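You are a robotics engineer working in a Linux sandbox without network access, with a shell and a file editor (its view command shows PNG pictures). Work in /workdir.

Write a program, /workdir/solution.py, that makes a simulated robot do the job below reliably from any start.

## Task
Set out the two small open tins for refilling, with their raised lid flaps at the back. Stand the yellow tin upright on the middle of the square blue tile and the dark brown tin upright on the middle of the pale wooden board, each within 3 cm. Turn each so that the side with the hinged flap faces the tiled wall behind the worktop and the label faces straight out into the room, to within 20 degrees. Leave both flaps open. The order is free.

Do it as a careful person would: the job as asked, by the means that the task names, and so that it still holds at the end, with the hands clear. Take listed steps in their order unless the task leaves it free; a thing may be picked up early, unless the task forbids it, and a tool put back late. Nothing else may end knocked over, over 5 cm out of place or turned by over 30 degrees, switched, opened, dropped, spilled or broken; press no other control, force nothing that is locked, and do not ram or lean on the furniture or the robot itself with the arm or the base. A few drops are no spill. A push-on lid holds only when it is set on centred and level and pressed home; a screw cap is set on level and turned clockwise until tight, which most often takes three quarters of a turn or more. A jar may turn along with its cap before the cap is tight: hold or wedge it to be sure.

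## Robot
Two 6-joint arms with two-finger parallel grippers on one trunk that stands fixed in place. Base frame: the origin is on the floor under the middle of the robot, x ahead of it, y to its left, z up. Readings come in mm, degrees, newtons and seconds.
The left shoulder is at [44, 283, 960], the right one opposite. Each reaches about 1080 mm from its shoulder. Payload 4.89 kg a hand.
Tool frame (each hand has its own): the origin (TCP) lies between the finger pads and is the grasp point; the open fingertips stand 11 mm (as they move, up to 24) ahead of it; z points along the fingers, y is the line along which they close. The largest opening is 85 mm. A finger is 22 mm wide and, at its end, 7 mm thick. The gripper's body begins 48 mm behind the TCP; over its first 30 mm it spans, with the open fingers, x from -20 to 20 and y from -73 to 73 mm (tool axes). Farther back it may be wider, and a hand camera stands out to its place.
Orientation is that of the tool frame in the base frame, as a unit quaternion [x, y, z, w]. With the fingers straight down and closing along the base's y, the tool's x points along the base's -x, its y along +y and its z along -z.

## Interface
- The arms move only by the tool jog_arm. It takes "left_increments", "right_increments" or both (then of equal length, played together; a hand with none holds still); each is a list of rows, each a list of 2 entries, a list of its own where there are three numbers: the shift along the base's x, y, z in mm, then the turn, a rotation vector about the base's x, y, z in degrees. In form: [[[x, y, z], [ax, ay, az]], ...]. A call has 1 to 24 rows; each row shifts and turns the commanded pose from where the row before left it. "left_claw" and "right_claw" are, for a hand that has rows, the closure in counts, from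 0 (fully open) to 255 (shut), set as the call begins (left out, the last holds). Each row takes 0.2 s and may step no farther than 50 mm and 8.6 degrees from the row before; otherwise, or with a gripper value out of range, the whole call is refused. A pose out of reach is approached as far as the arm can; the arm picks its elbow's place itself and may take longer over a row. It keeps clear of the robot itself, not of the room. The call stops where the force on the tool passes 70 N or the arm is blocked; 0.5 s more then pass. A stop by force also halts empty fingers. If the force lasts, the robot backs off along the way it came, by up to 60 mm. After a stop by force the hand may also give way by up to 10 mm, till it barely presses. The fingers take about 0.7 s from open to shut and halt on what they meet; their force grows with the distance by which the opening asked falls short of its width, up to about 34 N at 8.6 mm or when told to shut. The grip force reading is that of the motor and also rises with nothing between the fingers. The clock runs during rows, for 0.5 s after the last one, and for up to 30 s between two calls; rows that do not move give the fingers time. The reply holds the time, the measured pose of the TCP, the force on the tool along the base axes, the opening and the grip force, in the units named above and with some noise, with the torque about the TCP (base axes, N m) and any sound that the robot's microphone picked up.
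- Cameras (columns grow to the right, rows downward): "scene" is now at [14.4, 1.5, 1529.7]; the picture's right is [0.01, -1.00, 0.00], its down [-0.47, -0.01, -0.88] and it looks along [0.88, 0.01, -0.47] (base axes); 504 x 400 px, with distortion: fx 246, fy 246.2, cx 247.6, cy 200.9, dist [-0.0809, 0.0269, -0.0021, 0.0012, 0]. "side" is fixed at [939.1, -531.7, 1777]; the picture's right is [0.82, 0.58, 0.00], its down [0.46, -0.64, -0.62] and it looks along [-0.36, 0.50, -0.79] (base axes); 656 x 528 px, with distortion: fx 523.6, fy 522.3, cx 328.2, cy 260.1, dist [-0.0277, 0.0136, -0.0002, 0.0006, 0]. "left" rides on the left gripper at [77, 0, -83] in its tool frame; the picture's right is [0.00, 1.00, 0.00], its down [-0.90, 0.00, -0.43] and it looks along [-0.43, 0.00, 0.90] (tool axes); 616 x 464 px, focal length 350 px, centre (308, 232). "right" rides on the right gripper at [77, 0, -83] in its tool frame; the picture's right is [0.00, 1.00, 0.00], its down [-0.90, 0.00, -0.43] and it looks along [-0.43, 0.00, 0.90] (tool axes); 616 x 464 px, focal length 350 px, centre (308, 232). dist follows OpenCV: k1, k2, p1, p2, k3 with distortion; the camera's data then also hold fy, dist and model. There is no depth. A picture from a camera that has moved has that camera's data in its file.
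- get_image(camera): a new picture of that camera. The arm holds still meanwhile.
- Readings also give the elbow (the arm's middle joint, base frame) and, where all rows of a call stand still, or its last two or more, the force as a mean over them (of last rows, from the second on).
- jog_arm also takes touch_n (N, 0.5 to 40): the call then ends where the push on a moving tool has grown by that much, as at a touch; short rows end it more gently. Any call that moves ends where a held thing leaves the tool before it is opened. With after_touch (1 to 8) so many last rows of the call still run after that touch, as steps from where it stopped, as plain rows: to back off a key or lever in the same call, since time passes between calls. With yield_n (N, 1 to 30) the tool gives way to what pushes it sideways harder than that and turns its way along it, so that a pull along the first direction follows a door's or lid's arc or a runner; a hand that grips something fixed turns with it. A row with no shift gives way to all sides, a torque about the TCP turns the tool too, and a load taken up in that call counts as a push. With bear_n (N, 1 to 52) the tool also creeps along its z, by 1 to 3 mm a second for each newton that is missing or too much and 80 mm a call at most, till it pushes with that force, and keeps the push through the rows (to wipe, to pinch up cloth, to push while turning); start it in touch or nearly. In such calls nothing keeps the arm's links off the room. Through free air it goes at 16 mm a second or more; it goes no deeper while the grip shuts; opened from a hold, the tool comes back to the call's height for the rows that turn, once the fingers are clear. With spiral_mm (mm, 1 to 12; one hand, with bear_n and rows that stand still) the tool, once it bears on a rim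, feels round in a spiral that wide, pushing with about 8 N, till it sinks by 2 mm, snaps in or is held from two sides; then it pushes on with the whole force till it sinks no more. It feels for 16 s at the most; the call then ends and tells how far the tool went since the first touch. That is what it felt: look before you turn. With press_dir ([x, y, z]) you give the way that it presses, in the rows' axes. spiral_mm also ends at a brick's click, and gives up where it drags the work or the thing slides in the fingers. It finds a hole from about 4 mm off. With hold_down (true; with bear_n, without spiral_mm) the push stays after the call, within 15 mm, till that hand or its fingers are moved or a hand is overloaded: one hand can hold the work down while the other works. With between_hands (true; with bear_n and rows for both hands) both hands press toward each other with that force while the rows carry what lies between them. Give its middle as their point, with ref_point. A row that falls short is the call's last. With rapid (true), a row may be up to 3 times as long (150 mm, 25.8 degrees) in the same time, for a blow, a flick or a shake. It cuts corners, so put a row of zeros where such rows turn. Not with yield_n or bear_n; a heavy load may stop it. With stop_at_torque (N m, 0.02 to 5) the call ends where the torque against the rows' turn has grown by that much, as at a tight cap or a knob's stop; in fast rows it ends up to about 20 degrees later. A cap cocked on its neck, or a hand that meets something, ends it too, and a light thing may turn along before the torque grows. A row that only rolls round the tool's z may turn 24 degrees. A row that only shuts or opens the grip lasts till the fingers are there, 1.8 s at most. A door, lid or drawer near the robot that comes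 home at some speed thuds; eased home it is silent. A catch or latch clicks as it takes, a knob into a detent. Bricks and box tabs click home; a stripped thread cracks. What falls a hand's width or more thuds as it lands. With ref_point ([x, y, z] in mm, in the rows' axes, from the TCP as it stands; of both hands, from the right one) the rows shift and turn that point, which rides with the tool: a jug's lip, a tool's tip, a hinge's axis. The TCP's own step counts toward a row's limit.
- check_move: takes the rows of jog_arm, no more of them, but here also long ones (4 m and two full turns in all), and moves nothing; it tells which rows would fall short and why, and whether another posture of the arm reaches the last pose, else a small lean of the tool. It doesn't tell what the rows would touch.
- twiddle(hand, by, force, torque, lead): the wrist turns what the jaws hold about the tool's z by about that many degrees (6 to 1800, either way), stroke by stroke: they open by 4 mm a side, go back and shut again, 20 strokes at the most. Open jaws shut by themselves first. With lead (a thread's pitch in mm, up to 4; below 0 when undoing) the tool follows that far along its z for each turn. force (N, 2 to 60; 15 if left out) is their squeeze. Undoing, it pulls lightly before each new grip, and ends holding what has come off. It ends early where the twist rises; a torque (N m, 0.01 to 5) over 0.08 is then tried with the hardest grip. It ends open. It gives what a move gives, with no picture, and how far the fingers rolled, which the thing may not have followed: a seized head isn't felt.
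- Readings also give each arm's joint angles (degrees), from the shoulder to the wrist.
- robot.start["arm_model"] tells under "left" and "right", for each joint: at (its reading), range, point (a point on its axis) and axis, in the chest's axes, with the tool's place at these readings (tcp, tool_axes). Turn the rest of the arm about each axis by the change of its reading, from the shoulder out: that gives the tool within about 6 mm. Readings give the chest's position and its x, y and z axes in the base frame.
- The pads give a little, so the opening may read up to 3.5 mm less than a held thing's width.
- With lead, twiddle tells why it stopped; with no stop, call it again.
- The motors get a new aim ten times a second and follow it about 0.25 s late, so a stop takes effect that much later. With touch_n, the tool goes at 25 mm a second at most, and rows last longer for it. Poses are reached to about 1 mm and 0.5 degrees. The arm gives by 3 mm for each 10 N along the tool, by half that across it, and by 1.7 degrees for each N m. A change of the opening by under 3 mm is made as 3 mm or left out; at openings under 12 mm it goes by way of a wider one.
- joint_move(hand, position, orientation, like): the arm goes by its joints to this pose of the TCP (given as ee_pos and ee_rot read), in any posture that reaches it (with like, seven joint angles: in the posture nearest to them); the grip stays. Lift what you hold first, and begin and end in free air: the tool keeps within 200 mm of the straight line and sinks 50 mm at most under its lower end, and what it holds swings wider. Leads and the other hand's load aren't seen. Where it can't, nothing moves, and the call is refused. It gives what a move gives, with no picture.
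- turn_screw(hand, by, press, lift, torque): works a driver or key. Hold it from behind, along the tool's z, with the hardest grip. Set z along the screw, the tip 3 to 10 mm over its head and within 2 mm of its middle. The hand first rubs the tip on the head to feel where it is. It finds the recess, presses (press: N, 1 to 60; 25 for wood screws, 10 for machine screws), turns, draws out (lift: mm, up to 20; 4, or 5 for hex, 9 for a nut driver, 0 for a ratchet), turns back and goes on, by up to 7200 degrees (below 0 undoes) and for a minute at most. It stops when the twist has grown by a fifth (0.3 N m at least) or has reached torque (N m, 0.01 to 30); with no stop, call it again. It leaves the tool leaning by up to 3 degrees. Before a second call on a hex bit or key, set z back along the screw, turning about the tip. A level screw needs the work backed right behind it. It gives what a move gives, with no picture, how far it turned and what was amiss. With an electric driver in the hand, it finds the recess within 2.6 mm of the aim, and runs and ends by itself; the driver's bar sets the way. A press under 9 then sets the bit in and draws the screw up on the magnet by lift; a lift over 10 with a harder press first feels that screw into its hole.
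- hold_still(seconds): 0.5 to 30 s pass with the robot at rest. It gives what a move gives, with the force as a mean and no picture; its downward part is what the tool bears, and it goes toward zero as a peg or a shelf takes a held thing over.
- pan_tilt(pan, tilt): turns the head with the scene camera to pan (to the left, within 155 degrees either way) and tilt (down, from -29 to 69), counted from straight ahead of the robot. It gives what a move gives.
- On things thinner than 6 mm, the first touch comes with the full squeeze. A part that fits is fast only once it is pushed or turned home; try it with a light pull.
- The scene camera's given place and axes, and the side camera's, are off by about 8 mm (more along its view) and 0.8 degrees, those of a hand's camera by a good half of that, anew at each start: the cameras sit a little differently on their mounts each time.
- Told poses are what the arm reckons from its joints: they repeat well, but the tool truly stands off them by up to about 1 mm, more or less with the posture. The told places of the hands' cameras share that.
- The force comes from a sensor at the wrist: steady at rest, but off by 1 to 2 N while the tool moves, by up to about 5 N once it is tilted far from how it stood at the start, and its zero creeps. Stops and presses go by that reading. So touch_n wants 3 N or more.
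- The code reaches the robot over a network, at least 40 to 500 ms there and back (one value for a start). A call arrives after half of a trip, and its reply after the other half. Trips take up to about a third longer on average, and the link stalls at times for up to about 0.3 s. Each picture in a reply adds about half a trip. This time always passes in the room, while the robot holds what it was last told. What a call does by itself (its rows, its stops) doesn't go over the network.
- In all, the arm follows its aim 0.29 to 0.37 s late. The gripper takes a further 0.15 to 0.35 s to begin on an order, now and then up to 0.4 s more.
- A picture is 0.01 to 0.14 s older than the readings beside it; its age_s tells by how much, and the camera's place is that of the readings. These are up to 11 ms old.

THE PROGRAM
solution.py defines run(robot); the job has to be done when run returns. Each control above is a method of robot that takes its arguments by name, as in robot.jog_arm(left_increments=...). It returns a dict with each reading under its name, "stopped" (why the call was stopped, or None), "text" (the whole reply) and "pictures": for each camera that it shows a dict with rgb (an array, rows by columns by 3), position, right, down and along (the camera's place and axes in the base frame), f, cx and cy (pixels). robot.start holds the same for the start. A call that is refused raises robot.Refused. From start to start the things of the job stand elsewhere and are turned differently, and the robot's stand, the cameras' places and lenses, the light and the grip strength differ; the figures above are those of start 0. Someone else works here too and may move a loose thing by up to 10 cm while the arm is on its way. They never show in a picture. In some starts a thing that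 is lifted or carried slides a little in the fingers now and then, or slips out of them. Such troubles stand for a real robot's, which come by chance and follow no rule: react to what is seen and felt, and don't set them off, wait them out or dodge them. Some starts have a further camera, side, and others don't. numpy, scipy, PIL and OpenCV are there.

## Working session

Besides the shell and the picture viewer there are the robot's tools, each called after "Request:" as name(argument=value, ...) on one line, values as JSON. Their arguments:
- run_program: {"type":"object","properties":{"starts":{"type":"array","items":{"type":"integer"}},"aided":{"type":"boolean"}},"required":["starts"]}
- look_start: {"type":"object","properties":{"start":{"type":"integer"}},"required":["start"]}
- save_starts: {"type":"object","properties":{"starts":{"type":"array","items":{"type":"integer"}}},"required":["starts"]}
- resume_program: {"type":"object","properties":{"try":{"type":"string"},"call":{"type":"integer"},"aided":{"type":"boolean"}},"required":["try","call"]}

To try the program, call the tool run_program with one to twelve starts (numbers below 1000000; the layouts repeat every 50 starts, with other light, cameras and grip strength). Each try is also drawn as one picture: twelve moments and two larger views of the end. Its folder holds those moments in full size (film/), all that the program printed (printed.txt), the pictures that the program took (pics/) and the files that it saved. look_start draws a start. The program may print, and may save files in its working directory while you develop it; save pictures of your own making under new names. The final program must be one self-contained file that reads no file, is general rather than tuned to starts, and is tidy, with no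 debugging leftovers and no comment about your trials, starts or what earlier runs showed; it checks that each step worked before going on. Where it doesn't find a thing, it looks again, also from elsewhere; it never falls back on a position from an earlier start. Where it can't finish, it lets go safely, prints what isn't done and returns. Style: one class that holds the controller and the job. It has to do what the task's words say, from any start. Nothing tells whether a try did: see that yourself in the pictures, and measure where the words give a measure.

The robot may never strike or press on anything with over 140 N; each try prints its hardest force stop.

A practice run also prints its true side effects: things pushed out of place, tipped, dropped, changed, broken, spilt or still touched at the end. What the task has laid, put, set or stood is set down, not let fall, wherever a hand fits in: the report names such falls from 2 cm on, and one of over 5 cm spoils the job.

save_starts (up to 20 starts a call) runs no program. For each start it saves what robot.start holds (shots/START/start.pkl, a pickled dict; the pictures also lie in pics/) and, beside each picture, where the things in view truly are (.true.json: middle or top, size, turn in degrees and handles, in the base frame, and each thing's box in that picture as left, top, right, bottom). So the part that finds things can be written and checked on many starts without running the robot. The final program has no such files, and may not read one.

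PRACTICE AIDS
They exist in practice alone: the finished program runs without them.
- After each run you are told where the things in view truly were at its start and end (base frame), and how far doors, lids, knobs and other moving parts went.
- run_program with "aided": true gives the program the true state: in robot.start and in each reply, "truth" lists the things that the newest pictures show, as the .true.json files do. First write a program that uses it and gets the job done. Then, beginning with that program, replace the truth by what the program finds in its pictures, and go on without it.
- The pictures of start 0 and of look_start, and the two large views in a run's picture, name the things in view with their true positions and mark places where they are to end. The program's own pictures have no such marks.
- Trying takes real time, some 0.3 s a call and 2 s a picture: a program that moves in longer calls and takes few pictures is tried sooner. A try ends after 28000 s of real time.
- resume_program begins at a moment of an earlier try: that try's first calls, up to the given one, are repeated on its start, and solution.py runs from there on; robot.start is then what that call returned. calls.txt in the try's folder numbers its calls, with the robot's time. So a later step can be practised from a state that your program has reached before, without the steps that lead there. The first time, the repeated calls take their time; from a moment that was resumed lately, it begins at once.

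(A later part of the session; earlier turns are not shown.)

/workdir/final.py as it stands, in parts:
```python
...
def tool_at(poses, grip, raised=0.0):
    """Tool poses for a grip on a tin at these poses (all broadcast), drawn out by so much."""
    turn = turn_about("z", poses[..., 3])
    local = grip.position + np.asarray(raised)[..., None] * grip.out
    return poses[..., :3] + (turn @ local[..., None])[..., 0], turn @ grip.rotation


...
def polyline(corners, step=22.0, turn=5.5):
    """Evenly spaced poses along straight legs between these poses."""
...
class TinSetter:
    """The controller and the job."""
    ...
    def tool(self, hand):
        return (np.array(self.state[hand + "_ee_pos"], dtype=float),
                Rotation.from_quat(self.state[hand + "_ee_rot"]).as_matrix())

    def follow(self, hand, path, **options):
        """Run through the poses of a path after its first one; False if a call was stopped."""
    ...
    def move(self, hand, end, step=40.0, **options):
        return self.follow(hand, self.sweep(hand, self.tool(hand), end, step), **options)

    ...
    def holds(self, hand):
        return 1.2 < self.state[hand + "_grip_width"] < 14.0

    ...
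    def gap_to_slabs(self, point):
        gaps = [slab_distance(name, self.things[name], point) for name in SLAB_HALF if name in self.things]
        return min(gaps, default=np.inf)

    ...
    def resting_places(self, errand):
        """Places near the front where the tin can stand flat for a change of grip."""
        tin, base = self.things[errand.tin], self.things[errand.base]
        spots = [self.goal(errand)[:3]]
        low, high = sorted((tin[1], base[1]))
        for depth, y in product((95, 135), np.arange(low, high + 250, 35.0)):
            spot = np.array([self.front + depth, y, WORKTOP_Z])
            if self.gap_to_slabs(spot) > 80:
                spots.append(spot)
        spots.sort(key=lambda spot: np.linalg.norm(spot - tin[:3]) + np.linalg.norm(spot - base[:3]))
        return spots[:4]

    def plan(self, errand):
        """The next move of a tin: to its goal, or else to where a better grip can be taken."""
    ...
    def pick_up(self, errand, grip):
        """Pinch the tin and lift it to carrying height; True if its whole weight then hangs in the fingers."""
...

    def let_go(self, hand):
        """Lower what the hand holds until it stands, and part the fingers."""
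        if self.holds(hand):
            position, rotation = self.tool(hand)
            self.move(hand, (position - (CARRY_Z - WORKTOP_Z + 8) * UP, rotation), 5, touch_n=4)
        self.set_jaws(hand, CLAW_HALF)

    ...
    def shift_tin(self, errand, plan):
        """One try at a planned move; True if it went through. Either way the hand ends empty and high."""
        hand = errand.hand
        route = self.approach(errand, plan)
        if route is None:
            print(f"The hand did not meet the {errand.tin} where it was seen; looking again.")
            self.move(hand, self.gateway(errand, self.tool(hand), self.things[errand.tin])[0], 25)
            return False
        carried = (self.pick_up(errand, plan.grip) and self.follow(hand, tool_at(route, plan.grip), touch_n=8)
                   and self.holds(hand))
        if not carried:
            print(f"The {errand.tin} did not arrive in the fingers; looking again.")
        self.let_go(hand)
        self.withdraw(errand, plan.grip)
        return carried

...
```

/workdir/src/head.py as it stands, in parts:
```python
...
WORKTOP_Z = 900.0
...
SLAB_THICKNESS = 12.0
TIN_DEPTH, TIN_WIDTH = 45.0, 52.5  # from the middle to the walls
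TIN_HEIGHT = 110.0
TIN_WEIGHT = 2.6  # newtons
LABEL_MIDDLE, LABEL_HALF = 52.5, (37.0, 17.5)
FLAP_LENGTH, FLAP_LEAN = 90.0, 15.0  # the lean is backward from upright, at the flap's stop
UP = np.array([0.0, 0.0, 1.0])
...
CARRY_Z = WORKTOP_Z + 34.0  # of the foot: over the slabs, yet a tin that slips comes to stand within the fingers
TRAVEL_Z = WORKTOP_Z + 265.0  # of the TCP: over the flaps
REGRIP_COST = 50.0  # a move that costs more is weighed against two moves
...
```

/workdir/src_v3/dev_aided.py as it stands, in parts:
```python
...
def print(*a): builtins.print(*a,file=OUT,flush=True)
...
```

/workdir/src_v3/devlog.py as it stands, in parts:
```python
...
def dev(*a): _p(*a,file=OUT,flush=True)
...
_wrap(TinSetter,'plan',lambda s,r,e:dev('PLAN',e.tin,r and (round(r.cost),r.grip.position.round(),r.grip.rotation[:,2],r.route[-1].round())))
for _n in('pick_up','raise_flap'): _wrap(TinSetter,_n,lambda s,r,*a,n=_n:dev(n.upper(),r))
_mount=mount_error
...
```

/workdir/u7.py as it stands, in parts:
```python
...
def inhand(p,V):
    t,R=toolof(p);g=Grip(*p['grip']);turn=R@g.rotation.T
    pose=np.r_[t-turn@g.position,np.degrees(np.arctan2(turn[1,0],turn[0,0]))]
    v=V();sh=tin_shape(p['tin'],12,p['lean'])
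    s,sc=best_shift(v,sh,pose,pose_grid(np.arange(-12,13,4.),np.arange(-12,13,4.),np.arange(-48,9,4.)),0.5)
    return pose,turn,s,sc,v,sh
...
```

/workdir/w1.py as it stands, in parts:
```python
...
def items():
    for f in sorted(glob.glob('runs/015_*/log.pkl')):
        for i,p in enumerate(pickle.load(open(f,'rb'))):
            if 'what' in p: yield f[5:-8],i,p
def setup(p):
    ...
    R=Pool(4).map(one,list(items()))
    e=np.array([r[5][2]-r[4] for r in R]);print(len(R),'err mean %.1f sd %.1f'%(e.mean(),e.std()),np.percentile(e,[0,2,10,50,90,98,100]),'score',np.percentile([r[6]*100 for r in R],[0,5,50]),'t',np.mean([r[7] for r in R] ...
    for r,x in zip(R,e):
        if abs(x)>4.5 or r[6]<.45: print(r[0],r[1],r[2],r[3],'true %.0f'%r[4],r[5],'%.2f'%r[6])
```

```bash
cd /workdir && cat > w2.py <<'EOF'
from w1 import *
its=list(items());sel=[];seen=set()
for n,i,p in its:
    v,g,t=setup(p);k=(p['tin'],tuple(p['grip'][0][:2].round()),t<-20)
    if k not in seen: seen.add(k);sel.append((n,i,p,t))
ims=[]
for n,i,p,t in sel[:12]:
    im=cv2.resize(np.uint8(p['rgb']),None,fx=.5,fy=.5).copy();cv2.putText(im,'%s %d slid %.0f'%(n[4:],i,t),(4,14),0,.45,(255,0,255),1);ims.append(im)
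while len(ims)%4: ims.append(ims[0]*0)
cv2.imwrite('v/inhand.png',np.vstack([np.hstack(ims[k:k+4]) for k in range(0,len(ims),4)])[...,::-1])
EOF
python w2.py
```

```text
Traceback (most recent call last):
  File "/workdir/w2.py", line 4, in <module>
    v,g,t=setup(p);k=(p['tin'],tuple(p['grip'][0][:2].round()),t<-20)
          ~~~~~^^^
  File "/workdir/w1.py", line 16, in setup
    x=min([x for x in p['truth'] if x['name']=='kitchen caddy'],key=lambda x:np.linalg.norm(x['centre']-foot))
ValueError: min() iterable argument is empty
```

View /workdir/v/inhand.png

```text
The path /workdir/v/inhand.png does not exist. Please provide a valid path.
```

```bash
cd /workdir && python - <<'EOF'
s=open('w1.py').read()
s=s.replace("""    x=min([x for x in p['truth'] if x['name']=='kitchen caddy'],key=lambda x:np.linalg.norm(x['centre']-foot))
    return view,guess,x['centre'][2]-55-foot[2]""","""    xs=[x['centre'][2]-55-foot[2] for x in p['truth'] or [] if x['name']=='kitchen caddy' and np.linalg.norm(x['centre']-foot)<120]
    return view,guess,xs[0] if xs else np.nan""")
s=s.replace("e=np.array([r[5][2]-r[4] for r in R]);print(len(R),'err mean %.1f sd %.1f'%(e.mean(),e.std()),np.percentile(e,","e=np.array([r[5][2]-r[4] for r in R]);print(len(R),np.isnan(e).sum(),'err mean %.1f sd %.1f'%(np.nanmean(e),np.nanstd(e)),np.nanpercentile(e,")
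s=s.replace("if abs(x)>4.5 or","if not abs(x)<4.5 or").replace("Pool(4)","Pool(2)")
open('w1.py','w').write(s)
s=open('w2.py').read().replace("t<-20)","t<-20,np.isnan(t))").replace("sel[:12]","sel[:16]");open('w2.py','w').write(s)
EOF
python w1.py && python w2.py
```

```text
139 14 err mean -5.1 sd 10.6 [-42.9 -34.5 -24.1  -0.8   2.2   3.8   5.4] score [38.7 43.6 52.9] t 0.3089886277699642
015_start1 10 yel [  6.  -51.5  78. ] true nan [ -0.1  -0.9 -18.8   0.4] 0.53
015_start1 18 bro [ 6.  51.5 78. ] true -1 [-0.6  2.7  4.5  0.9] 0.50
015_start1 21 bro [ 6.  51.5 78. ] true -12 [  0.9   1.4 -19.5   0.5] 0.47
015_start1 22 bro [ 6.  51.5 78. ] true -12 [  0.    0.9 -18.    0.9] 0.42
015_start1 23 bro [ 6.  51.5 78. ] true -12 [  1.7   1.  -21.8   0.5] 0.46
015_start13 5 yel [  6.  -51.5  80.3] true -0 [0.9 0.4 0.8 0.9] 0.45
015_start13 6 yel [  6.  -51.5  80.3] true -0 [ -2.2  -8.7 -15.8  -4. ] 0.45
015_start13 10 yel [  6.  -51.5  80.3] true -7 [  6.4   2.4 -20.2   0. ] 0.44
015_start13 11 yel [  6.  -51.5  80.3] true nan [  3.5   1.3 -12.8  -0.4] 0.47
015_start13 12 yel [  6.  -51.5  80.3] true nan [  3.5   2.4 -12.8   0. ] 0.45
015_start13 19 bro [ 6.  51.5 78. ] true -35 [ -2.1  -0.3 -29.2   0.9] 0.58
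015_start13 28 bro [-44.   0.  78.] true -6 [ 10.8  -6.9 -10.5   3.6] 0.47
015_start13 29 bro [-44.   0.  78.] true -5 [ -2.4 -10.1 -10.5  -1.8] 0.50
015_start16 34 yel [  6.  -51.5  80.3] true nan [ 0.  -1.5  0.8 -0.4] 0.60
015_start16 35 yel [  6.  -51.5  80.3] true nan [ 0.3 -0.6  0.8  0. ] 0.59
015_start16 42 bro [-44.   0.  78.] true -0 [  3.   -4.8 -27.8  -2.2] 0.44
015_start16 43 bro [-44.   0.  78.] true -1 [  6.   -5.5 -36.    1.3] 0.44
015_start16 44 bro [-44.   0.  78.] true 0 [  8.6  -2.3 -42.8   0.5] 0.45
015_start16 45 bro [-44.   0.  78.] true -0 [  6.3  -1.  -33.8  -2.7] 0.48
015_start16 46 bro [-44.   0.  78.] true 0 [  5.5   1.8 -34.5  -1.8] 0.51
015_start16 47 bro [-44.   0.  78.] true -0 [  5.4   2.7 -33.8  -0.9] 0.47
015_start16 48 bro [-44.   0.  78.] true -1 [  7.4   6.  -35.2  -0.4] 0.45
015_start16 49 bro [-44.   0.  78.] true -0 [  4.2   6.9 -34.5  -3.6] 0.43
015_start16 50 bro [-44.   0.  78.] true -0 [ -1.7   6.  -27.8  -0.4] 0.45
015_start18 5 yel [ 62. -32. 167.] true nan [ 1.4 -1.3 -3.8 -1.4] 0.62
015_start18 6 yel [ 62. -32. 167.] true nan [ 1.3  3.  -6.   1.8] 0.54
015_start18 7 yel [ 62. -32. 167.] true nan [ 1.2  5.1 -9.   2.3] 0.58
015_start18 9 yel [ 62. -32. 167.] true -4 [ -2.1   7.5 -10.5   1.3] 0.57
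015_start18 10 yel [ 62. -32. 167.] true -3 [ -3.9   6.9 -11.2   2.7] 0.58
015_start18 11 yel [ 62. -32. 167.] true -4 [ -6.5   5.6 -12.8   1.8] 0.55
015_start18 18 yel [-44.   0.  78.] true -8 [ -0.9   2.3 -14.2   0.5] 0.50
015_start18 19 yel [-44.   0.  78.] true -8 [ -3.6   8.7 -30.    0.9] 0.54
015_start18 28 bro [-44.   0.  78.] true -1 [ -5.1 -14.  -28.5   1.3] 0.52
015_start18 30 bro [-44.   0.  78.] true -1 [ -4.3  -8.4 -18.8   0. ] 0.53
015_start18 31 bro [-44.   0.  78.] true -1 [ -3.9  -6.9 -21.8   0. ] 0.53
015_start25 23 yel [  6.  -51.5  85.4] true nan [ 0.9 -0.2  0.8 -0. ] 0.60
015_start25 24 yel [  6.  -51.5  85.4] true nan [0.5 0.  1.5 0.9] 0.60
015_start25 31 bro [-44.   0.  78.] true -0 [-5.2  6.6 -3.   1.8] 0.45
015_start25 32 bro [-44.   0.  78.] true -0 [-3.5  7.7 -3.   1.8] 0.43
015_start25 33 bro [-44.   0.  78.] true -0 [ 0.1  0.6  0.8 -1.3] 0.39
015_start25 35 bro [-44.   0.  78.] true -6 [  4.5   5.3 -10.5   0.4] 0.54
015_start25 38 bro [-44.   0.  78.] true -6 [  9.   -2.1 -11.2   0.9] 0.45
015_start25 39 bro [-44.   0.  78.] true -6 [  9.9 -10.8 -12.8   2.7] 0.46
015_start25 40 bro [-44.   0.  78.] true -6 [  2.4 -13.1 -14.2  -1.8] 0.46
015_start27 14 yel [  6.  -51.5  85.4] true nan [ 0.8 -0.4  0.8 -0.4] 0.57
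015_start27 15 yel [  6.  -51.5  85.4] true nan [ 1.2 -1.9  1.5 -0.4] 0.57
015_start27 28 bro [-44.   0.  78.] true -7 [ -0.1 -15.3 -22.5  -0.9] 0.54
015_start27 29 bro [-44.   0.  78.] true -7 [  3.5 -15.3 -22.5  -2.2] 0.51
015_start29 17 yel [-44.   0.  78.] true -9 [ -2.6  -8.2 -31.5   0.9] 0.56
015_start29 18 yel [-44.   0.  78.] true -18 [ -2.7  -8.1 -44.2  -0. ] 0.58
015_start29 19 yel [-44.   0.  78.] true -20 [ -3.5  -7.8 -45.   -0.4] 0.59
015_start29 26 bro [ 6.  51.5 85.4] true -1 [  9.    4.4 -15.   -0.5] 0.46
015_start29 27 bro [ 6.  51.5 85.4] true -1 [  7.2  11.7 -27.    1.4] 0.44
015_start29 28 bro [ 6.  51.5 85.4] true -1 [  8.7   0.9 -15.    0.4] 0.43
015_start29 32 bro [ 6.  51.5 85.4] true -7 [-2.2  1.  -6.   0.9] 0.43
015_start29 33 bro [ 6.  51.5 85.4] true -7 [-0.4  1.8 -8.2  1.3] 0.42
015_start6 14 yel [  6.  -51.5  85.4] true nan [ 3.8  4.2 -3.8 -0.4] 0.51
015_start6 15 yel [  6.  -51.5  85.4] true nan [ 2.9  0.8 -2.2  1.3] 0.50
```

View /workdir/v/inhand.png

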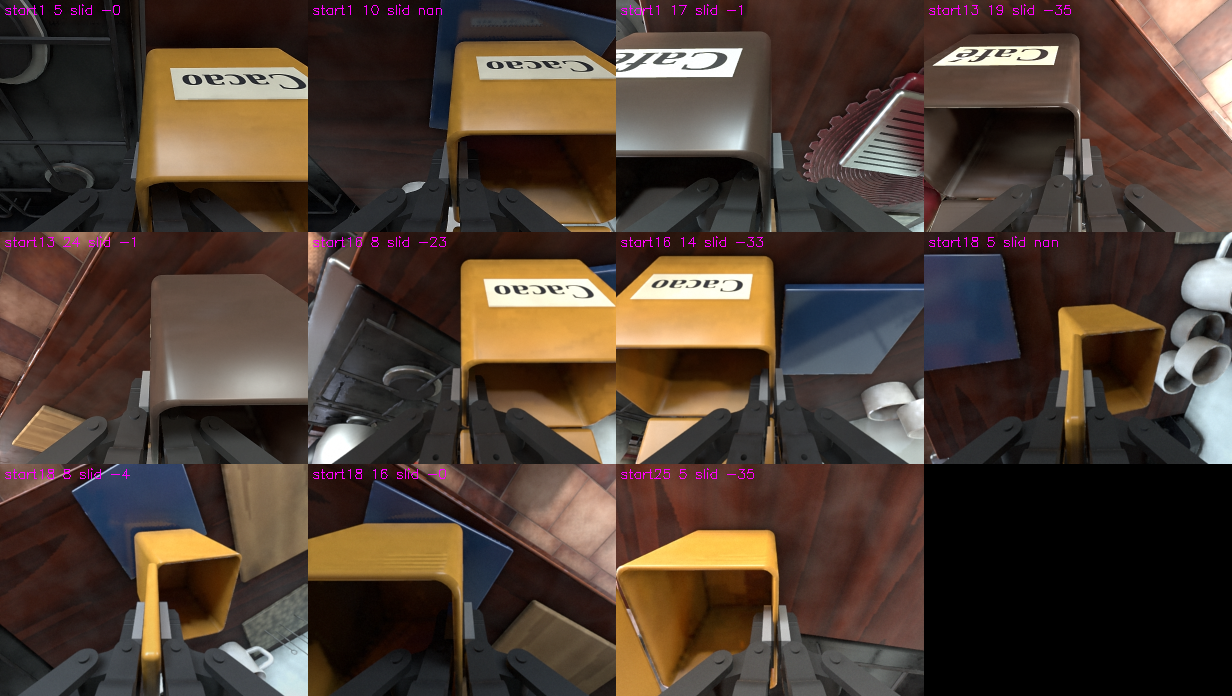

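```bash
cd /workdir && python - <<'EOF'
p='src/head.py';s=open(p).read()
s=s.replace('''TIN_HEIGHT = 110.0
''','''TIN_HEIGHT = 110.0
TIN_ROOM = 78.0  # from the middle, to turn in
''')
s=s.replace('''TRAVEL_Z =''','''LEAST_GAP = SLAB_THICKNESS + 7.0  # under a carried tin that is to pass over a slab's edge
TRAVEL_Z =''')
open(p,'w').write(s)
p='src/plan.py';s=open(p).read()
assert "self.gap_to_slabs(spot) > 80" in s
s=s.replace("self.gap_to_slabs(spot) > 80","self.gap_to_slabs(spot) > TIN_ROOM")
open(p,'w').write(s)
p='src/job.py';s=open(p).read()
s=s.replace('''    def let_go(self, hand):''','''    def hangs_clear(self, hand):
        """Feel for the worktop under a carried tin; False if it has slid so low that it could catch on a slab."""
        position, rotation = self.tool(hand)
        return (self.move(hand, (position - LEAST_GAP * UP, rotation), 5, touch_n=4)
                and self.move(hand, (position, rotation), 10))

    def carry(self, errand, grip, route):
        """Take the held tin along a route in short legs, each ending at any touch; True if it arrives."""
        hand = errand.hand
        over_slab = np.array([self.things[errand.tin][2] > WORKTOP_Z]
                             + [self.gap_to_slabs(pose) < TIN_ROOM for pose in route[1:]])
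        before_edges = np.flatnonzero(over_slab[1:] & ~over_slab[:-1])
        halts = sorted({*range(0, len(route), 6), *before_edges, len(route) - 1})
        for first, last in zip(halts, halts[1:]):
            if first in before_edges and not self.hangs_clear(hand):
                return False
            if not (self.follow(hand, tool_at(route[first:last + 1], grip), touch_n=4) and self.holds(hand)):
                return False
        return True

    def let_go(self, hand):''')
s=s.replace('''        carried = (self.pick_up(errand, plan.grip) and self.follow(hand, tool_at(route, plan.grip), touch_n=8)
                   and self.holds(hand))
        if not carried:
            print(f"The {errand.tin} did not arrive in the fingers; looking again.")
''','''        carried = self.pick_up(errand, plan.grip) and self.carry(errand, plan.grip, route)
        if not carried:
            print(f"The {errand.tin} did not arrive in the fingers; looking again.")
''')
open(p,'w').write(s)
p='src/devlog.py';s=open(p).read()
s=s.replace("for _n in('pick_up','raise_flap')","for _n in('pick_up','raise_flap','hangs_clear','carry')")
open(p,'w').write(s)
EOF
cat > src/dev_mishap.py <<'EOF'


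# ---- forced mishaps: first a low carry into the slab, then a tin left on the slab's edge
_carry=TinSetter.carry;_count={}
def carry(self,errand,grip,route):
    n=_count[errand]=_count.get(errand,0)+1
    if n==1:
        low=route-[0,0,CARRY_Z-WORKTOP_Z-7,0];keep=TinSetter.hangs_clear
        self.move(errand.hand,tool_at(low[0],grip),10)
        TinSetter.hangs_clear=lambda s,h:True
        r=_carry(self,errand,grip,low);TinSetter.hangs_clear=keep
        dev('MISHAP bump',r,self.things[errand.base]);return r
    if n==2:
        fine=polyline(route,step=3.0,turn=3.0);gap=np.array([self.gap_to_slabs(p) for p in fine])
        k=int(np.argmax(gap<(12 if errand.hand=='left' else 24)))
        r=_carry(self,errand,grip,polyline([fine[0],fine[max(k,1)]]));dev('MISHAP edge',r,fine[k]);return r
    return _carry(self,errand,grip,route)
TinSetter.carry=carry
EOF
./mk.sh devlog dev_mishap; grep -n "def spot" -A10 final.py
```

```text
859 final.py
688:    def spot(self, errand, guess):
689-        """Look for the tin from just above it; True if it is seen, and its pose is then noted."""
690-        near = np.arange(-112.0, 113.0, 7.0)
691-        grid = guess + pose_grid(near, near, 0.0, np.arange(-24, 25, 6.0))
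692-        rough, fine = (tin_shape(errand.tin, spacing, self.leans[errand.tin]) for spacing in (22, 12))
693-        fit = locate([self.look(errand.hand, scale=0.5)], rough, [fine], grid)
694-        seen = fit.score > (0.35 if differ(fit.pose, guess) else 0.2)
695-        self.things[errand.tin] = fit.pose if seen else guess
696-        return seen
697-
698-    # ------------------------------------------------------------ handling a tin
```

Request:
run_program(starts=[2,4,5,8], aided=true)

```text
start 2: the program ran to its end; ended at 352 s after 196 calls; force stops 0; side effects: floured board was pushed out of place; picture: runs/016_start2/film.png
truly, at the start (base frame, mm): kitchen caddy middle [665.0, 400.0, 955.0], turned -43.0 degrees; floured board middle [788.0, 10.0, 906.0], turned -179.0 degrees; kitchen caddy middle [696.0, -380.0, 955.0], turned -172.0 degrees; tile trivet middle [886.0, -376.0, 906.0], turned 72.0 degrees; kitchen caddy lid middle [704.0, -439.0, 1056.0], turned to 105.0 degrees (shut 0.0, open 105.0); kitchen caddy lid middle [705.0, 443.0, 1056.0], turned to 105.0 degrees (shut 0.0, open 105.0); capsule coffee machine brew lever middle [863.0, 311.0, 1123.0], turned to -24.0 degrees (shut -24.0, open 24.0); gas cooker oven lamp button middle [559.0, -555.0, 822.0], slid to -0.0 (shut 0.0, open 4.0); capsule coffee machine lid middle [941.0, 345.0, 1187.0], turned to -0.0 degrees (shut 0.0, open 80.0); gas cooker large ring knob middle [552.0, -640.0, 834.0], turned to 0.0 degrees (shut 0.0, open 160.0)
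truly, at the end (base frame, mm): kitchen caddy middle [861.0, -147.0, 967.0], turned -90.0 degrees; floured board middle [862.0, -140.0, 906.0], turned -157.0 degrees; kitchen caddy middle [914.0, -374.0, 967.0], turned -91.0 degrees; tile trivet middle [916.0, -373.0, 906.0], turned 81.0 degrees; capsule coffee machine brew lever middle [863.0, 311.0, 1123.0], turned to -24.0 degrees (shut -24.0, open 24.0); capsule coffee machine lid middle [941.0, 345.0, 1187.0], turned to -0.0 degrees (shut 0.0, open 80.0)
truly, parts that move: kitchen caddy lid turns from 0 (shut) to 105 (open) degrees: 105 at the start, 105 to 105 on the way, 105 at the end; kitchen caddy lid turns from 0 (shut) to 105 (open) degrees: 105 at the start, 105 to 105 on the way, 105 at the end; capsule coffee machine brew lever turns from -24 (shut) to 24 (open) degrees: -24 at the start, -24 to -24 on the way, -24 at the end; gas cooker oven lamp button slides from 0 (shut) to 4 (open) mm: -0 at the start, -0 to -0 on the way, -0 at the end; capsule coffee machine lid turns from 0 (shut) to 80 (open) degrees: -0 at the start, -0 to -0 on the way, -0 at the end; gas cooker large ring knob turns from 0 (shut) to 160 (open) degrees: 0 at the start, 0 to 0 on the way, 0 at the end; capsule coffee machine power button slides from 0 (shut) to 4 (open) mm: -0 at the start, -0 to -0 on the way, -0 at the end; microwave time dial turns from 0 (shut) to 330 (open) degrees: 0 at the start, 0 to 0 on the way, 0 at the end
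The yellow tin did not arrive in the fingers; looking again.
The brown tin did not arrive in the fingers; looking again.
The brown tin did not arrive in the fingers; looking again.
Done: the yellow tin stands on the tile.
Done: the brown tin stands on the board.

start 4: the program ran to its end; ended at 283 s after 162 calls; force stops 0; side effects: trivet was pushed out of place; picture: runs/016_start4/film.png
truly, at the start (base frame, mm): kitchen caddy middle [752.0, 219.0, 955.0], turned 81.0 degrees; floured board middle [860.0, 20.0, 906.0], turned -180.0 degrees; kitchen caddy middle [927.0, -395.0, 955.0], turned -100.0 degrees; tile trivet middle [858.0, -207.0, 906.0], turned -119.0 degrees; kitchen caddy lid middle [693.0, 228.0, 1056.0], turned to 105.0 degrees (shut 0.0, open 105.0); gas cooker oven lamp button middle [659.0, -555.0, 822.0], slid to -0.0 (shut 0.0, open 4.0)
truly, at the end (base frame, mm): kitchen caddy middle [779.0, 132.0, 965.0], turned -2.0 degrees; floured board middle [858.0, 18.0, 906.0], turned -180.0 degrees; kitchen caddy middle [743.0, -168.0, 967.0], turned -89.0 degrees; tile trivet middle [739.0, -159.0, 906.0], turned -98.0 degrees; kitchen caddy lid middle [780.0, 215.0, 1047.0], turned to 105.0 degrees (shut 0.0, open 105.0); kitchen caddy lid middle [803.0, -167.0, 1068.0], turned to 104.9 degrees (shut 0.0, open 105.0)
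truly, parts that move: kitchen caddy lid turns from 0 (shut) to 105 (open) degrees: 105 at the start, 104.9 to 105 on the way, 104.9 at the end; gas cooker oven lamp button slides from 0 (shut) to 4 (open) mm: -0 at the start, -0 to -0 on the way, -0 at the end; capsule coffee machine brew lever turns from -24 (shut) to 24 (open) degrees: -24 at the start, -24 to -24 on the way, -24 at the end; capsule coffee machine power button slides from 0 (shut) to 4 (open) mm: -0 at the start, -0 to -0 on the way, -0 at the end; kitchen caddy lid turns from 0 (shut) to 105 (open) degrees: 105 at the start, 105 to 105 on the way, 105 at the end; kitchen caddy lid turns from 0 (shut) to 105 (open) degrees: 105 at the start, 105 to 105 on the way, 105 at the end; gas cooker large ring knob turns from 0 (shut) to 160 (open) degrees: 0 at the start, 0 to 0 on the way, 0 at the end; gas stop cock lever turns from 90 (shut) to 0 (open) degrees: 0 at the start, 0 to 0 on the way, 0 at the end
The hand did not meet the yellow tin where it was seen; looking again.
The brown tin did not arrive in the fingers; looking again.
Done: the yellow tin stands on the tile.
Not done: the brown tin on the board; it or its place was not found.

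start 5: the program ran to its end; ended at 247 s after 123 calls; force stops 0; side effects: trivet tipped; trivet on the floor; trivet was pushed out of place; floured board was pushed out of place; picture: runs/016_start5/film.png
truly, at the start (base frame, mm): kitchen caddy middle [815.0, 341.0, 955.0], turned -43.0 degrees; floured board middle [903.0, -10.0, 906.0], turned 158.0 degrees; kitchen caddy middle [990.0, -371.0, 955.0], turned 178.0 degrees; tile trivet middle [802.0, -370.0, 906.0], turned 179.0 degrees
truly, at the end (base frame, mm): kitchen caddy middle [901.0, -10.0, 955.0], turned -90.0 degrees; floured board middle [950.0, -162.0, 906.0], turned -178.0 degrees; kitchen caddy middle [798.0, -372.0, 955.0], turned -88.0 degrees; tile trivet middle [481.0, -335.0, 6.0], turned -49.0 degrees; kitchen caddy lid middle [857.0, -370.0, 1056.0], turned to 104.7 degrees (shut 0.0, open 105.0)
truly, parts that move: kitchen caddy lid turns from 0 (shut) to 105 (open) degrees: 105 at the start, 104.7 to 105 on the way, 104.7 at the end; capsule coffee machine brew lever turns from -24 (shut) to 24 (open) degrees: -24 at the start, -24 to -24 on the way, -24 at the end; capsule coffee machine power button slides from 0 (shut) to 4 (open) mm: -0 at the start, -0 to -0 on the way, -0 at the end; capsule coffee machine lid turns from 0 (shut) to 80 (open) degrees: -0 at the start, -0 to -0 on the way, -0 at the end; microwave time dial turns from 0 (shut) to 330 (open) degrees: 0 at the start, 0 to 0 on the way, 0 at the end; microwave start button slides from 0 (shut) to 2 (open) mm: -0 at the start, -0 to -0 on the way, -0 at the end; gas stop cock lever turns from 90 (shut) to 0 (open) degrees: 0 at the start, 0 to 0 on the way, 0 at the end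; gas cooker large ring knob turns from 0 (shut) to 160 (open) degrees: -0 at the start, -0 to -0 on the way, -0 at the end
Not done: the yellow tin on the tile; it or its place was not found.
Not done: the brown tin on the board; it stands 158 mm from the middle and is turned by 0 degrees.

start 8: the program ran to its end; ended at 313 s after 181 calls; force stops 0; side effects: trivet was pushed out of place; floured board was pushed out of place; picture: runs/016_start8/film.png
truly, at the start (base frame, mm): kitchen caddy middle [821.0, 230.0, 955.0], turned 7.0 degrees; floured board middle [860.0, 20.0, 906.0], turned 180.0 degrees; kitchen caddy middle [784.0, -420.0, 955.0], turned 49.0 degrees; tile trivet middle [845.0, -188.0, 906.0], turned 73.0 degrees; kitchen caddy lid middle [739.0, -381.0, 1056.0], turned to 105.0 degrees (shut 0.0, open 105.0); gas cooker oven lamp button middle [659.0, -555.0, 822.0], slid to -0.0 (shut 0.0, open 4.0)
truly, at the end (base frame, mm): kitchen caddy middle [830.0, -83.0, 967.0], turned -88.0 degrees; floured board middle [829.0, -83.0, 906.0], turned -169.0 degrees; kitchen caddy middle [886.0, -254.0, 967.0], turned -89.0 degrees; tile trivet middle [888.0, -250.0, 906.0], turned 101.0 degrees
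truly, parts that move: kitchen caddy lid turns from 0 (shut) to 105 (open) degrees: 105 at the start, 105 to 105 on the way, 105 at the end; gas cooker oven lamp button slides from 0 (shut) to 4 (open) mm: -0 at the start, -0 to -0 on the way, -0 at the end; kitchen caddy lid turns from 0 (shut) to 105 (open) degrees: 105 at the start, 105 to 105 on the way, 105 at the end; kitchen caddy lid turns from 0 (shut) to 105 (open) degrees: 105 at the start, 105 to 105 on the way, 105 at the end; capsule coffee machine brew lever turns from -24 (shut) to 24 (open) degrees: -24 at the start, -24 to -24 on the way, -24 at the end; capsule coffee machine power button slides from 0 (shut) to 4 (open) mm: -0 at the start, -0 to -0 on the way, -0 at the end; capsule coffee machine lid turns from 0 (shut) to 80 (open) degrees: -0 at the start, -0 to -0 on the way, -0 at the end; microwave time dial turns from 0 (shut) to 330 (open) degrees: 0 at the start, 0 to 0 on the way, 0 at the end
The yellow tin did not arrive in the fingers; looking again.
The brown tin did not arrive in the fingers; looking again.
Done: the yellow tin stands on the tile.
Done: the brown tin stands on the board.
```

```bash
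cd /workdir && for s in 2 4 8; do echo == $s; grep -n "MISHAP\|CHECK\|HANGS\|CARRY\|PICK_UP\|STOP" runs/016_start$s/dev.txt | sed 's/stopped in row/row/; s/the force on the tool changed.*//; s/it stands //' | cut -c1-170 | head -34; done; echo; grep -A40 "MISHAP edge" runs/016_start4/dev.txt | grep "fit brown\|pic" | tail -16 | cut -c1-150; echo; grep CHECK runs/012_start18/dev.txt | cut -c1-170 | head -8
```

```text
== 2
23:CHECK yellow tin 189 mm from the middle and is turned by 82 degrees [ 698.8  -385.3   900.    -83.44] [ 887.98 -383.43  900.     70.69] 15.0
35:PICK_UP True
41:    jog_arm right 6 {'touch_n': 4} t 40.7 [738.0, -382.8, 984.4] F [0.5, 0.0, -2.4] w 2.8 STOP row 2 (right hand): 
42:CARRY False
43:MISHAP bump False [ 887.98 -383.43  900.     70.69]
45:    jog_arm right 9 {'touch_n': 4} t 42.0 [737.9, -382.7, 978.0] F [-0.1, 0.5, -1.4] w 2.8 STOP row 4 (right hand): 
65:CHECK yellow tin 131 mm from the middle and is turned by 1 degrees [ 784.93 -388.41  900.     -0.64] [ 915.69 -378.7   900.     80.4 ] 15.0
77:PICK_UP True
80:HANGS_CLEAR True
82:CARRY True
83:MISHAP edge True [ 815.6  -378.16  934.     -0.  ]
84:    jog_arm right 9 {'touch_n': 4} t 82.3 [772.0, -378.6, 990.6] F [-0.3, 0.0, -1.4] w 2.8 STOP row 7 (right hand): 
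107:CHECK yellow tin 109 mm from the middle and is turned by 1 degrees [ 804.76 -376.01  900.     -0.57] [ 913.67 -377.15  900.     78.77] 15.0
119:PICK_UP True
122:HANGS_CLEAR True
124:CARRY True
125:    jog_arm right 9 {'touch_n': 4} t 127.3 [870.2, -376.4, 986.1] F [0.0, 0.3, -1.6] w 2.8 STOP row 8 (right hand): 
141:CHECK yellow tin None [ 916.17 -380.19  912.     -2.45] [ 915.5  -379.31  900.     80.1 ] 15.0
153:CHECK brown tin 411 mm from the middle and is turned by 48 degrees [669.17 398.04 900.    48.  ] [791.78   5.87 900.     0.74] 15.0
165:PICK_UP True
172:CARRY True
173:MISHAP bump True [791.78   5.87 900.     0.74]
174:    jog_arm left 9 {'touch_n': 4} t 187.4 [748.3, 6.0, 979.1] F [-0.7, 0.0, -1.2] w 2.8 STOP row 4 (left hand): 
190:CHECK brown tin 168 mm from the middle and is turned by 1 degrees [796.59   7.8  900.     0.54] [ 864.31 -146.38  900.     22.5 ] 15.0
202:PICK_UP True
204:CARRY True
205:MISHAP edge True [721.4  -85.01 934.    -0.43]
206:    jog_arm left 9 {'touch_n': 4} t 222.1 [727.9, -33.1, 1002.6] F [-0.2, 0.3, -0.7] w 2.8 STOP row 7 (left hand): 
222:CHECK brown tin 159 mm from the middle and is turned by 4 degrees [722.04 -73.52 900.     4.3 ] [ 863.35 -146.24  900.     23.21] 15.0
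234:PICK_UP True
235:    jog_arm left 4 {'touch_n': 4} t 250.0 [721.7, -13.5, 1005.4] F [-0.6, 1.0, -1.1] w 2.8 STOP row 4 (left hand): 
236:HANGS_CLEAR False
237:CARRY False
239:    jog_arm left 9 {'touch_n': 4} t 251.1 [720.6, -13.7, 1005.0] F [0.1, 0.1, -0.8] w 2.8 STOP row 2 (left hand): 
== 4
23:CHECK yellow tin 202 mm from the middle and is turned by 10 degrees [ 931.62 -398.56  900.    -10.16] [ 858.18 -210.3   900.     60.  ] 15.0
41:CHECK yellow tin 165 mm from the middle and is turned by 18 degrees [ 954.98 -344.37  900.    -17.99] [ 858.84 -210.28  900.     60.53] 15.0
53:PICK_UP True
57:CARRY True
58:MISHAP bump True [ 858.84 -210.28  900.     60.53]
59:    jog_arm right 9 {'touch_n': 4} t 52.9 [865.2, -261.7, 979.0] F [0.0, -1.3, -0.9] w 2.7 STOP row 3 (right hand): 
75:CHECK yellow tin 135 mm from the middle and is turned by 1 degrees [ 864.27 -213.2   900.      0.6 ] [ 741.88 -157.2   900.     81.3 ] 15.0
87:PICK_UP True
89:CARRY True
90:MISHAP edge True [ 834.47 -196.36  934.     -0.47]
91:    jog_arm right 9 {'touch_n': 4} t 84.3 [790.5, -196.2, 989.6] F [0.2, 0.3, -1.5] w 2.7 STOP row 7 (right hand): 
107:CHECK yellow tin 122 mm from the middle and is turned by 2 degrees [ 857.63 -200.26  900.     -1.92] [ 743.61 -158.25  900.     81.75] 15.0
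119:PICK_UP True
122:HANGS_CLEAR True
124:CARRY True
125:    jog_arm right 9 {'touch_n': 4} t 122.6 [700.2, -158.7, 978.3] F [0.3, -0.3, -1.0] w 2.7 STOP row 9 (right hand): 
141:CHECK yellow tin None [ 747.   -166.    912.     -0.06] [ 742.5  -158.06  900.     81.3 ] 15.0
153:CHECK brown tin 223 mm from the middle and is turned by 171 degrees [748.85 218.84 900.   171.08] [855.85  22.99 900.     0.  ] 15.0
165:PICK_UP True
169:    jog_arm left 6 {'touch_n': 4} t 163.8 [813.7, 169.5, 984.4] F [-0.3, -0.8, -2.0] w 2.7 STOP row 2 (left hand): 
170:CARRY False
171:MISHAP bump False [855.85  22.99 900.     0.  ]
173:    jog_arm left 9 {'touch_n': 4} t 165.1 [814.3, 169.5, 978.5] F [-0.2, -0.9, -1.6] w 2.7 STOP row 4 (left hand): 
189:CHECK brown tin 189 mm from the middle and is turned by 145 degrees [773.67 190.12 900.   145.2 ] [852.22  18.62 900.     1.2 ] 15.0
201:PICK_UP True
204:HANGS_CLEAR True
207:CARRY True
208:MISHAP edge True [776.5  128.57 934.    88.27]
209:    jog_arm left 9 {'touch_n': 4} t 202.3 [775.0, 84.5, 989.9] F [0.3, -0.3, -1.5] w 2.7 STOP row 7 (left hand): 
282:CHECK yellow tin None [ 746.18 -169.92  912.      1.13] [ 742.5  -161.95  900.     81.89] 15.0
== 8
23:CHECK yellow tin 239 mm from the middle and is turned by 141 degrees [ 784.8  -420.9   900.    140.96] [ 839.   -187.99  900.     73.8 ] 15.0
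35:PICK_UP True
40:    jog_arm right 6 {'touch_n': 4} t 39.9 [763.2, -325.1, 984.4] F [0.5, 0.4, -1.8] w 2.9 STOP row 4 (right hand): 
41:CARRY False
42:MISHAP bump False [ 839.   -187.99  900.     73.8 ]
44:    jog_arm right 9 {'touch_n': 4} t 41.2 [763.6, -326.1, 978.8] F [-0.5, -0.2, -0.6] w 2.9 STOP row 4 (right hand): 
60:CHECK yellow tin 129 mm from the middle and is turned by 61 degrees [ 785.78 -288.09  900.     61.2 ] [ 849.57 -176.31  900.     68.13] 15.0
72:PICK_UP True
75:HANGS_CLEAR True
77:CARRY True
78:MISHAP edge True [ 783.43 -255.47  934.     43.69]
79:    jog_arm right 9 {'touch_n': 4} t 76.8 [751.3, -286.1, 990.6] F [0.1, -0.1, -0.8] w 2.9 STOP row 7 (right hand): 
95:CHECK yellow tin 113 mm from the middle and is turned by 41 degrees [ 786.04 -269.85  900.     40.77] [ 850.31 -176.75  900.     67.4 ] 15.0
107:PICK_UP True
110:CARRY True
111:    jog_arm right 9 {'touch_n': 4} t 118.7 [806.9, -176.6, 989.0] F [0.5, 0.1, -1.2] w 2.9 STOP row 7 (right hand): 
127:CHECK yellow tin None [ 850.67 -177.98  912.      0.  ] [ 851.89 -177.31  900.     67.5 ] 15.0
139:CHECK brown tin 209 mm from the middle and is turned by 97 degrees [824.5  235.28 900.    96.59] [861.    29.42 900.     0.  ] 15.0
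151:PICK_UP True
156:    jog_arm left 6 {'touch_n': 4} t 163.2 [805.5, 132.8, 985.0] F [0.2, -0.9, -2.1] w 2.9 STOP row 2 (left hand): 
157:CARRY False
158:MISHAP bump False [861.    29.42 900.     0.  ]
160:    jog_arm left 9 {'touch_n': 4} t 164.5 [806.1, 133.4, 978.3] F [0.3, -0.5, -1.4] w 2.9 STOP row 4 (left hand): 
176:CHECK brown tin 164 mm from the middle and is turned by 26 degrees [826.75  89.02 900.    26.4 ] [829.5  -75.38 900.    11.4 ] 15.0
189:CHECK yellow tin 3 mm from the middle and is turned by 34 degrees [ 888.26 -252.62  912.     34.78] [ 886.06 -250.54  900.     11.55] 15.0
201:PICK_UP True
204:CARRY True
205:    jog_arm right 9 {'touch_n': 4} t 205.0 [842.5, -252.3, 990.1] F [-0.2, -0.5, -0.6] w 2.9 STOP row 7 (right hand): 
221:CHECK yellow tin None [ 886.46 -253.63  912.      2.4 ] [ 884.9  -250.66  900.     11.4 ] 15.0
233:CHECK brown tin 165 mm from the middle and is turned by 26 degrees [825.21  89.77 900.    26.4 ] [828.82 -75.33 900.    11.4 ] 15.0
245:PICK_UP True
248:HANGS_CLEAR True
250:CARRY True
251:MISHAP edge True [821.99  36.89 934.    18.86]

    pic 28 ('kitc', [779.0, 132.0, 965.0], -2.0, 15) ('kitc', [743.0, -168.0, 967.0], -89.0, 0)
      fit brown tin 2 64350 [1089.  533.  906.  -51.] 15.0 s 0.50 m 0.03 w 0.22
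    pic 29 ('kitc', [779.0, 132.0, 965.0], -2.0, 15) ('kitc', [743.0, -168.0, 967.0], -89.0, 0)
      fit brown tin 2 64350 [1090.  526.  906. -139.] -10.0 s 0.36 m 0.01 w 0.21
    pic 30 ('kitc', [779.0, 132.0, 965.0], -2.0, 15) ('kitc', [743.0, -168.0, 967.0], -89.0, 0)
      fit brown tin 2 64350 [1151.  476.  906. -179.] -20.0 s 0.22 m 0.02 w 0.10
    pic 31 ('kitc', [779.0, 132.0, 965.0], -2.0, 15) ('kitc', [743.0, -168.0, 967.0], -89.0, 0)
      fit brown tin 1 64350 [778. 146. 906. -89.] -32.0 s 0.35 m 0.01 w 0.37
    pic 32 ('kitc', [779.0, 132.0, 965.0], -2.0, 15) ('kitc', [743.0, -168.0, 967.0], -89.0, 0)
      fit brown tin 2 64350 [778. 144. 906.  95.] 15.0 s 0.38 m 0.03 w 0.35
    pic 33 ('kitc', [779.0, 132.0, 965.0], -2.0, 15) ('kitc', [743.0, -168.0, 967.0], -89.0, 0)
      fit brown tin 2 64350 [1068.  507.  906. -135.] 15.0 s 0.50 m 0.06 w 0.50
    pic 34 ('kitc', [779.0, 132.0, 965.0], -2.0, 15) ('kitc', [743.0, -168.0, 967.0], -89.0, 0)
      fit brown tin 2 64350 [780. 133. 906. -83.] 7.0 s 0.43 m 0.01 w 0.24
    pic 35 ('kitc', [779.0, 132.0, 965.0], -2.0, 15) ('kitc', [743.0, -168.0, 967.0], -89.0, 0)
      fit brown tin 1 64350 [1028.  485.  906. -136.] 7.0 s 0.54 m 0.03 w 0.56

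CHECK yellow tin it stands 190 mm from the middle and is turned by 175 degrees [ 910.76 -241.18  900.   -175.2 ] [ 723.13 -214.2   900.      5.1 ] 15.0
CHECK yellow tin it stands 6 mm from the middle and is turned by 60 degrees [ 691.86 -236.51  912.    -60.17] [ 694.53 -230.9   900.      5.71] 15.0
CHECK yellow tin it stands 23 mm from the middle and is turned by 0 degrees [ 669.16 -230.78  912.      0.47] [ 691.5  -236.4   900.      1.64] 15.0
CHECK yellow tin it stands 23 mm from the middle and is turned by 1 degrees [ 670.23 -230.87  912.      0.54] [ 692.56 -234.04  900.      2.4 ] 15.0
CHECK yellow tin it stands 24 mm from the middle and is turned by 1 degrees [ 670.53 -230.07  912.      0.63] [ 694.88 -232.15  900.      3.01] 15.0
CHECK yellow tin it stands 23 mm from the middle and is turned by 0 degrees [ 670.02 -230.72  912.     -0.09] [ 692.52 -234.26  900.      1.89] 15.0
CHECK yellow tin it stands 22 mm from the middle and is turned by 1 degrees [ 667.51 -231.53  912.      0.61] [ 689.48 -234.1   900.      3.12] 15.0
CHECK yellow tin it stands 23 mm from the middle and is turned by 1 degrees [ 669.94 -230.65  912.      0.65] [ 692.51 -233.12  900.      1.89] 15.0
```

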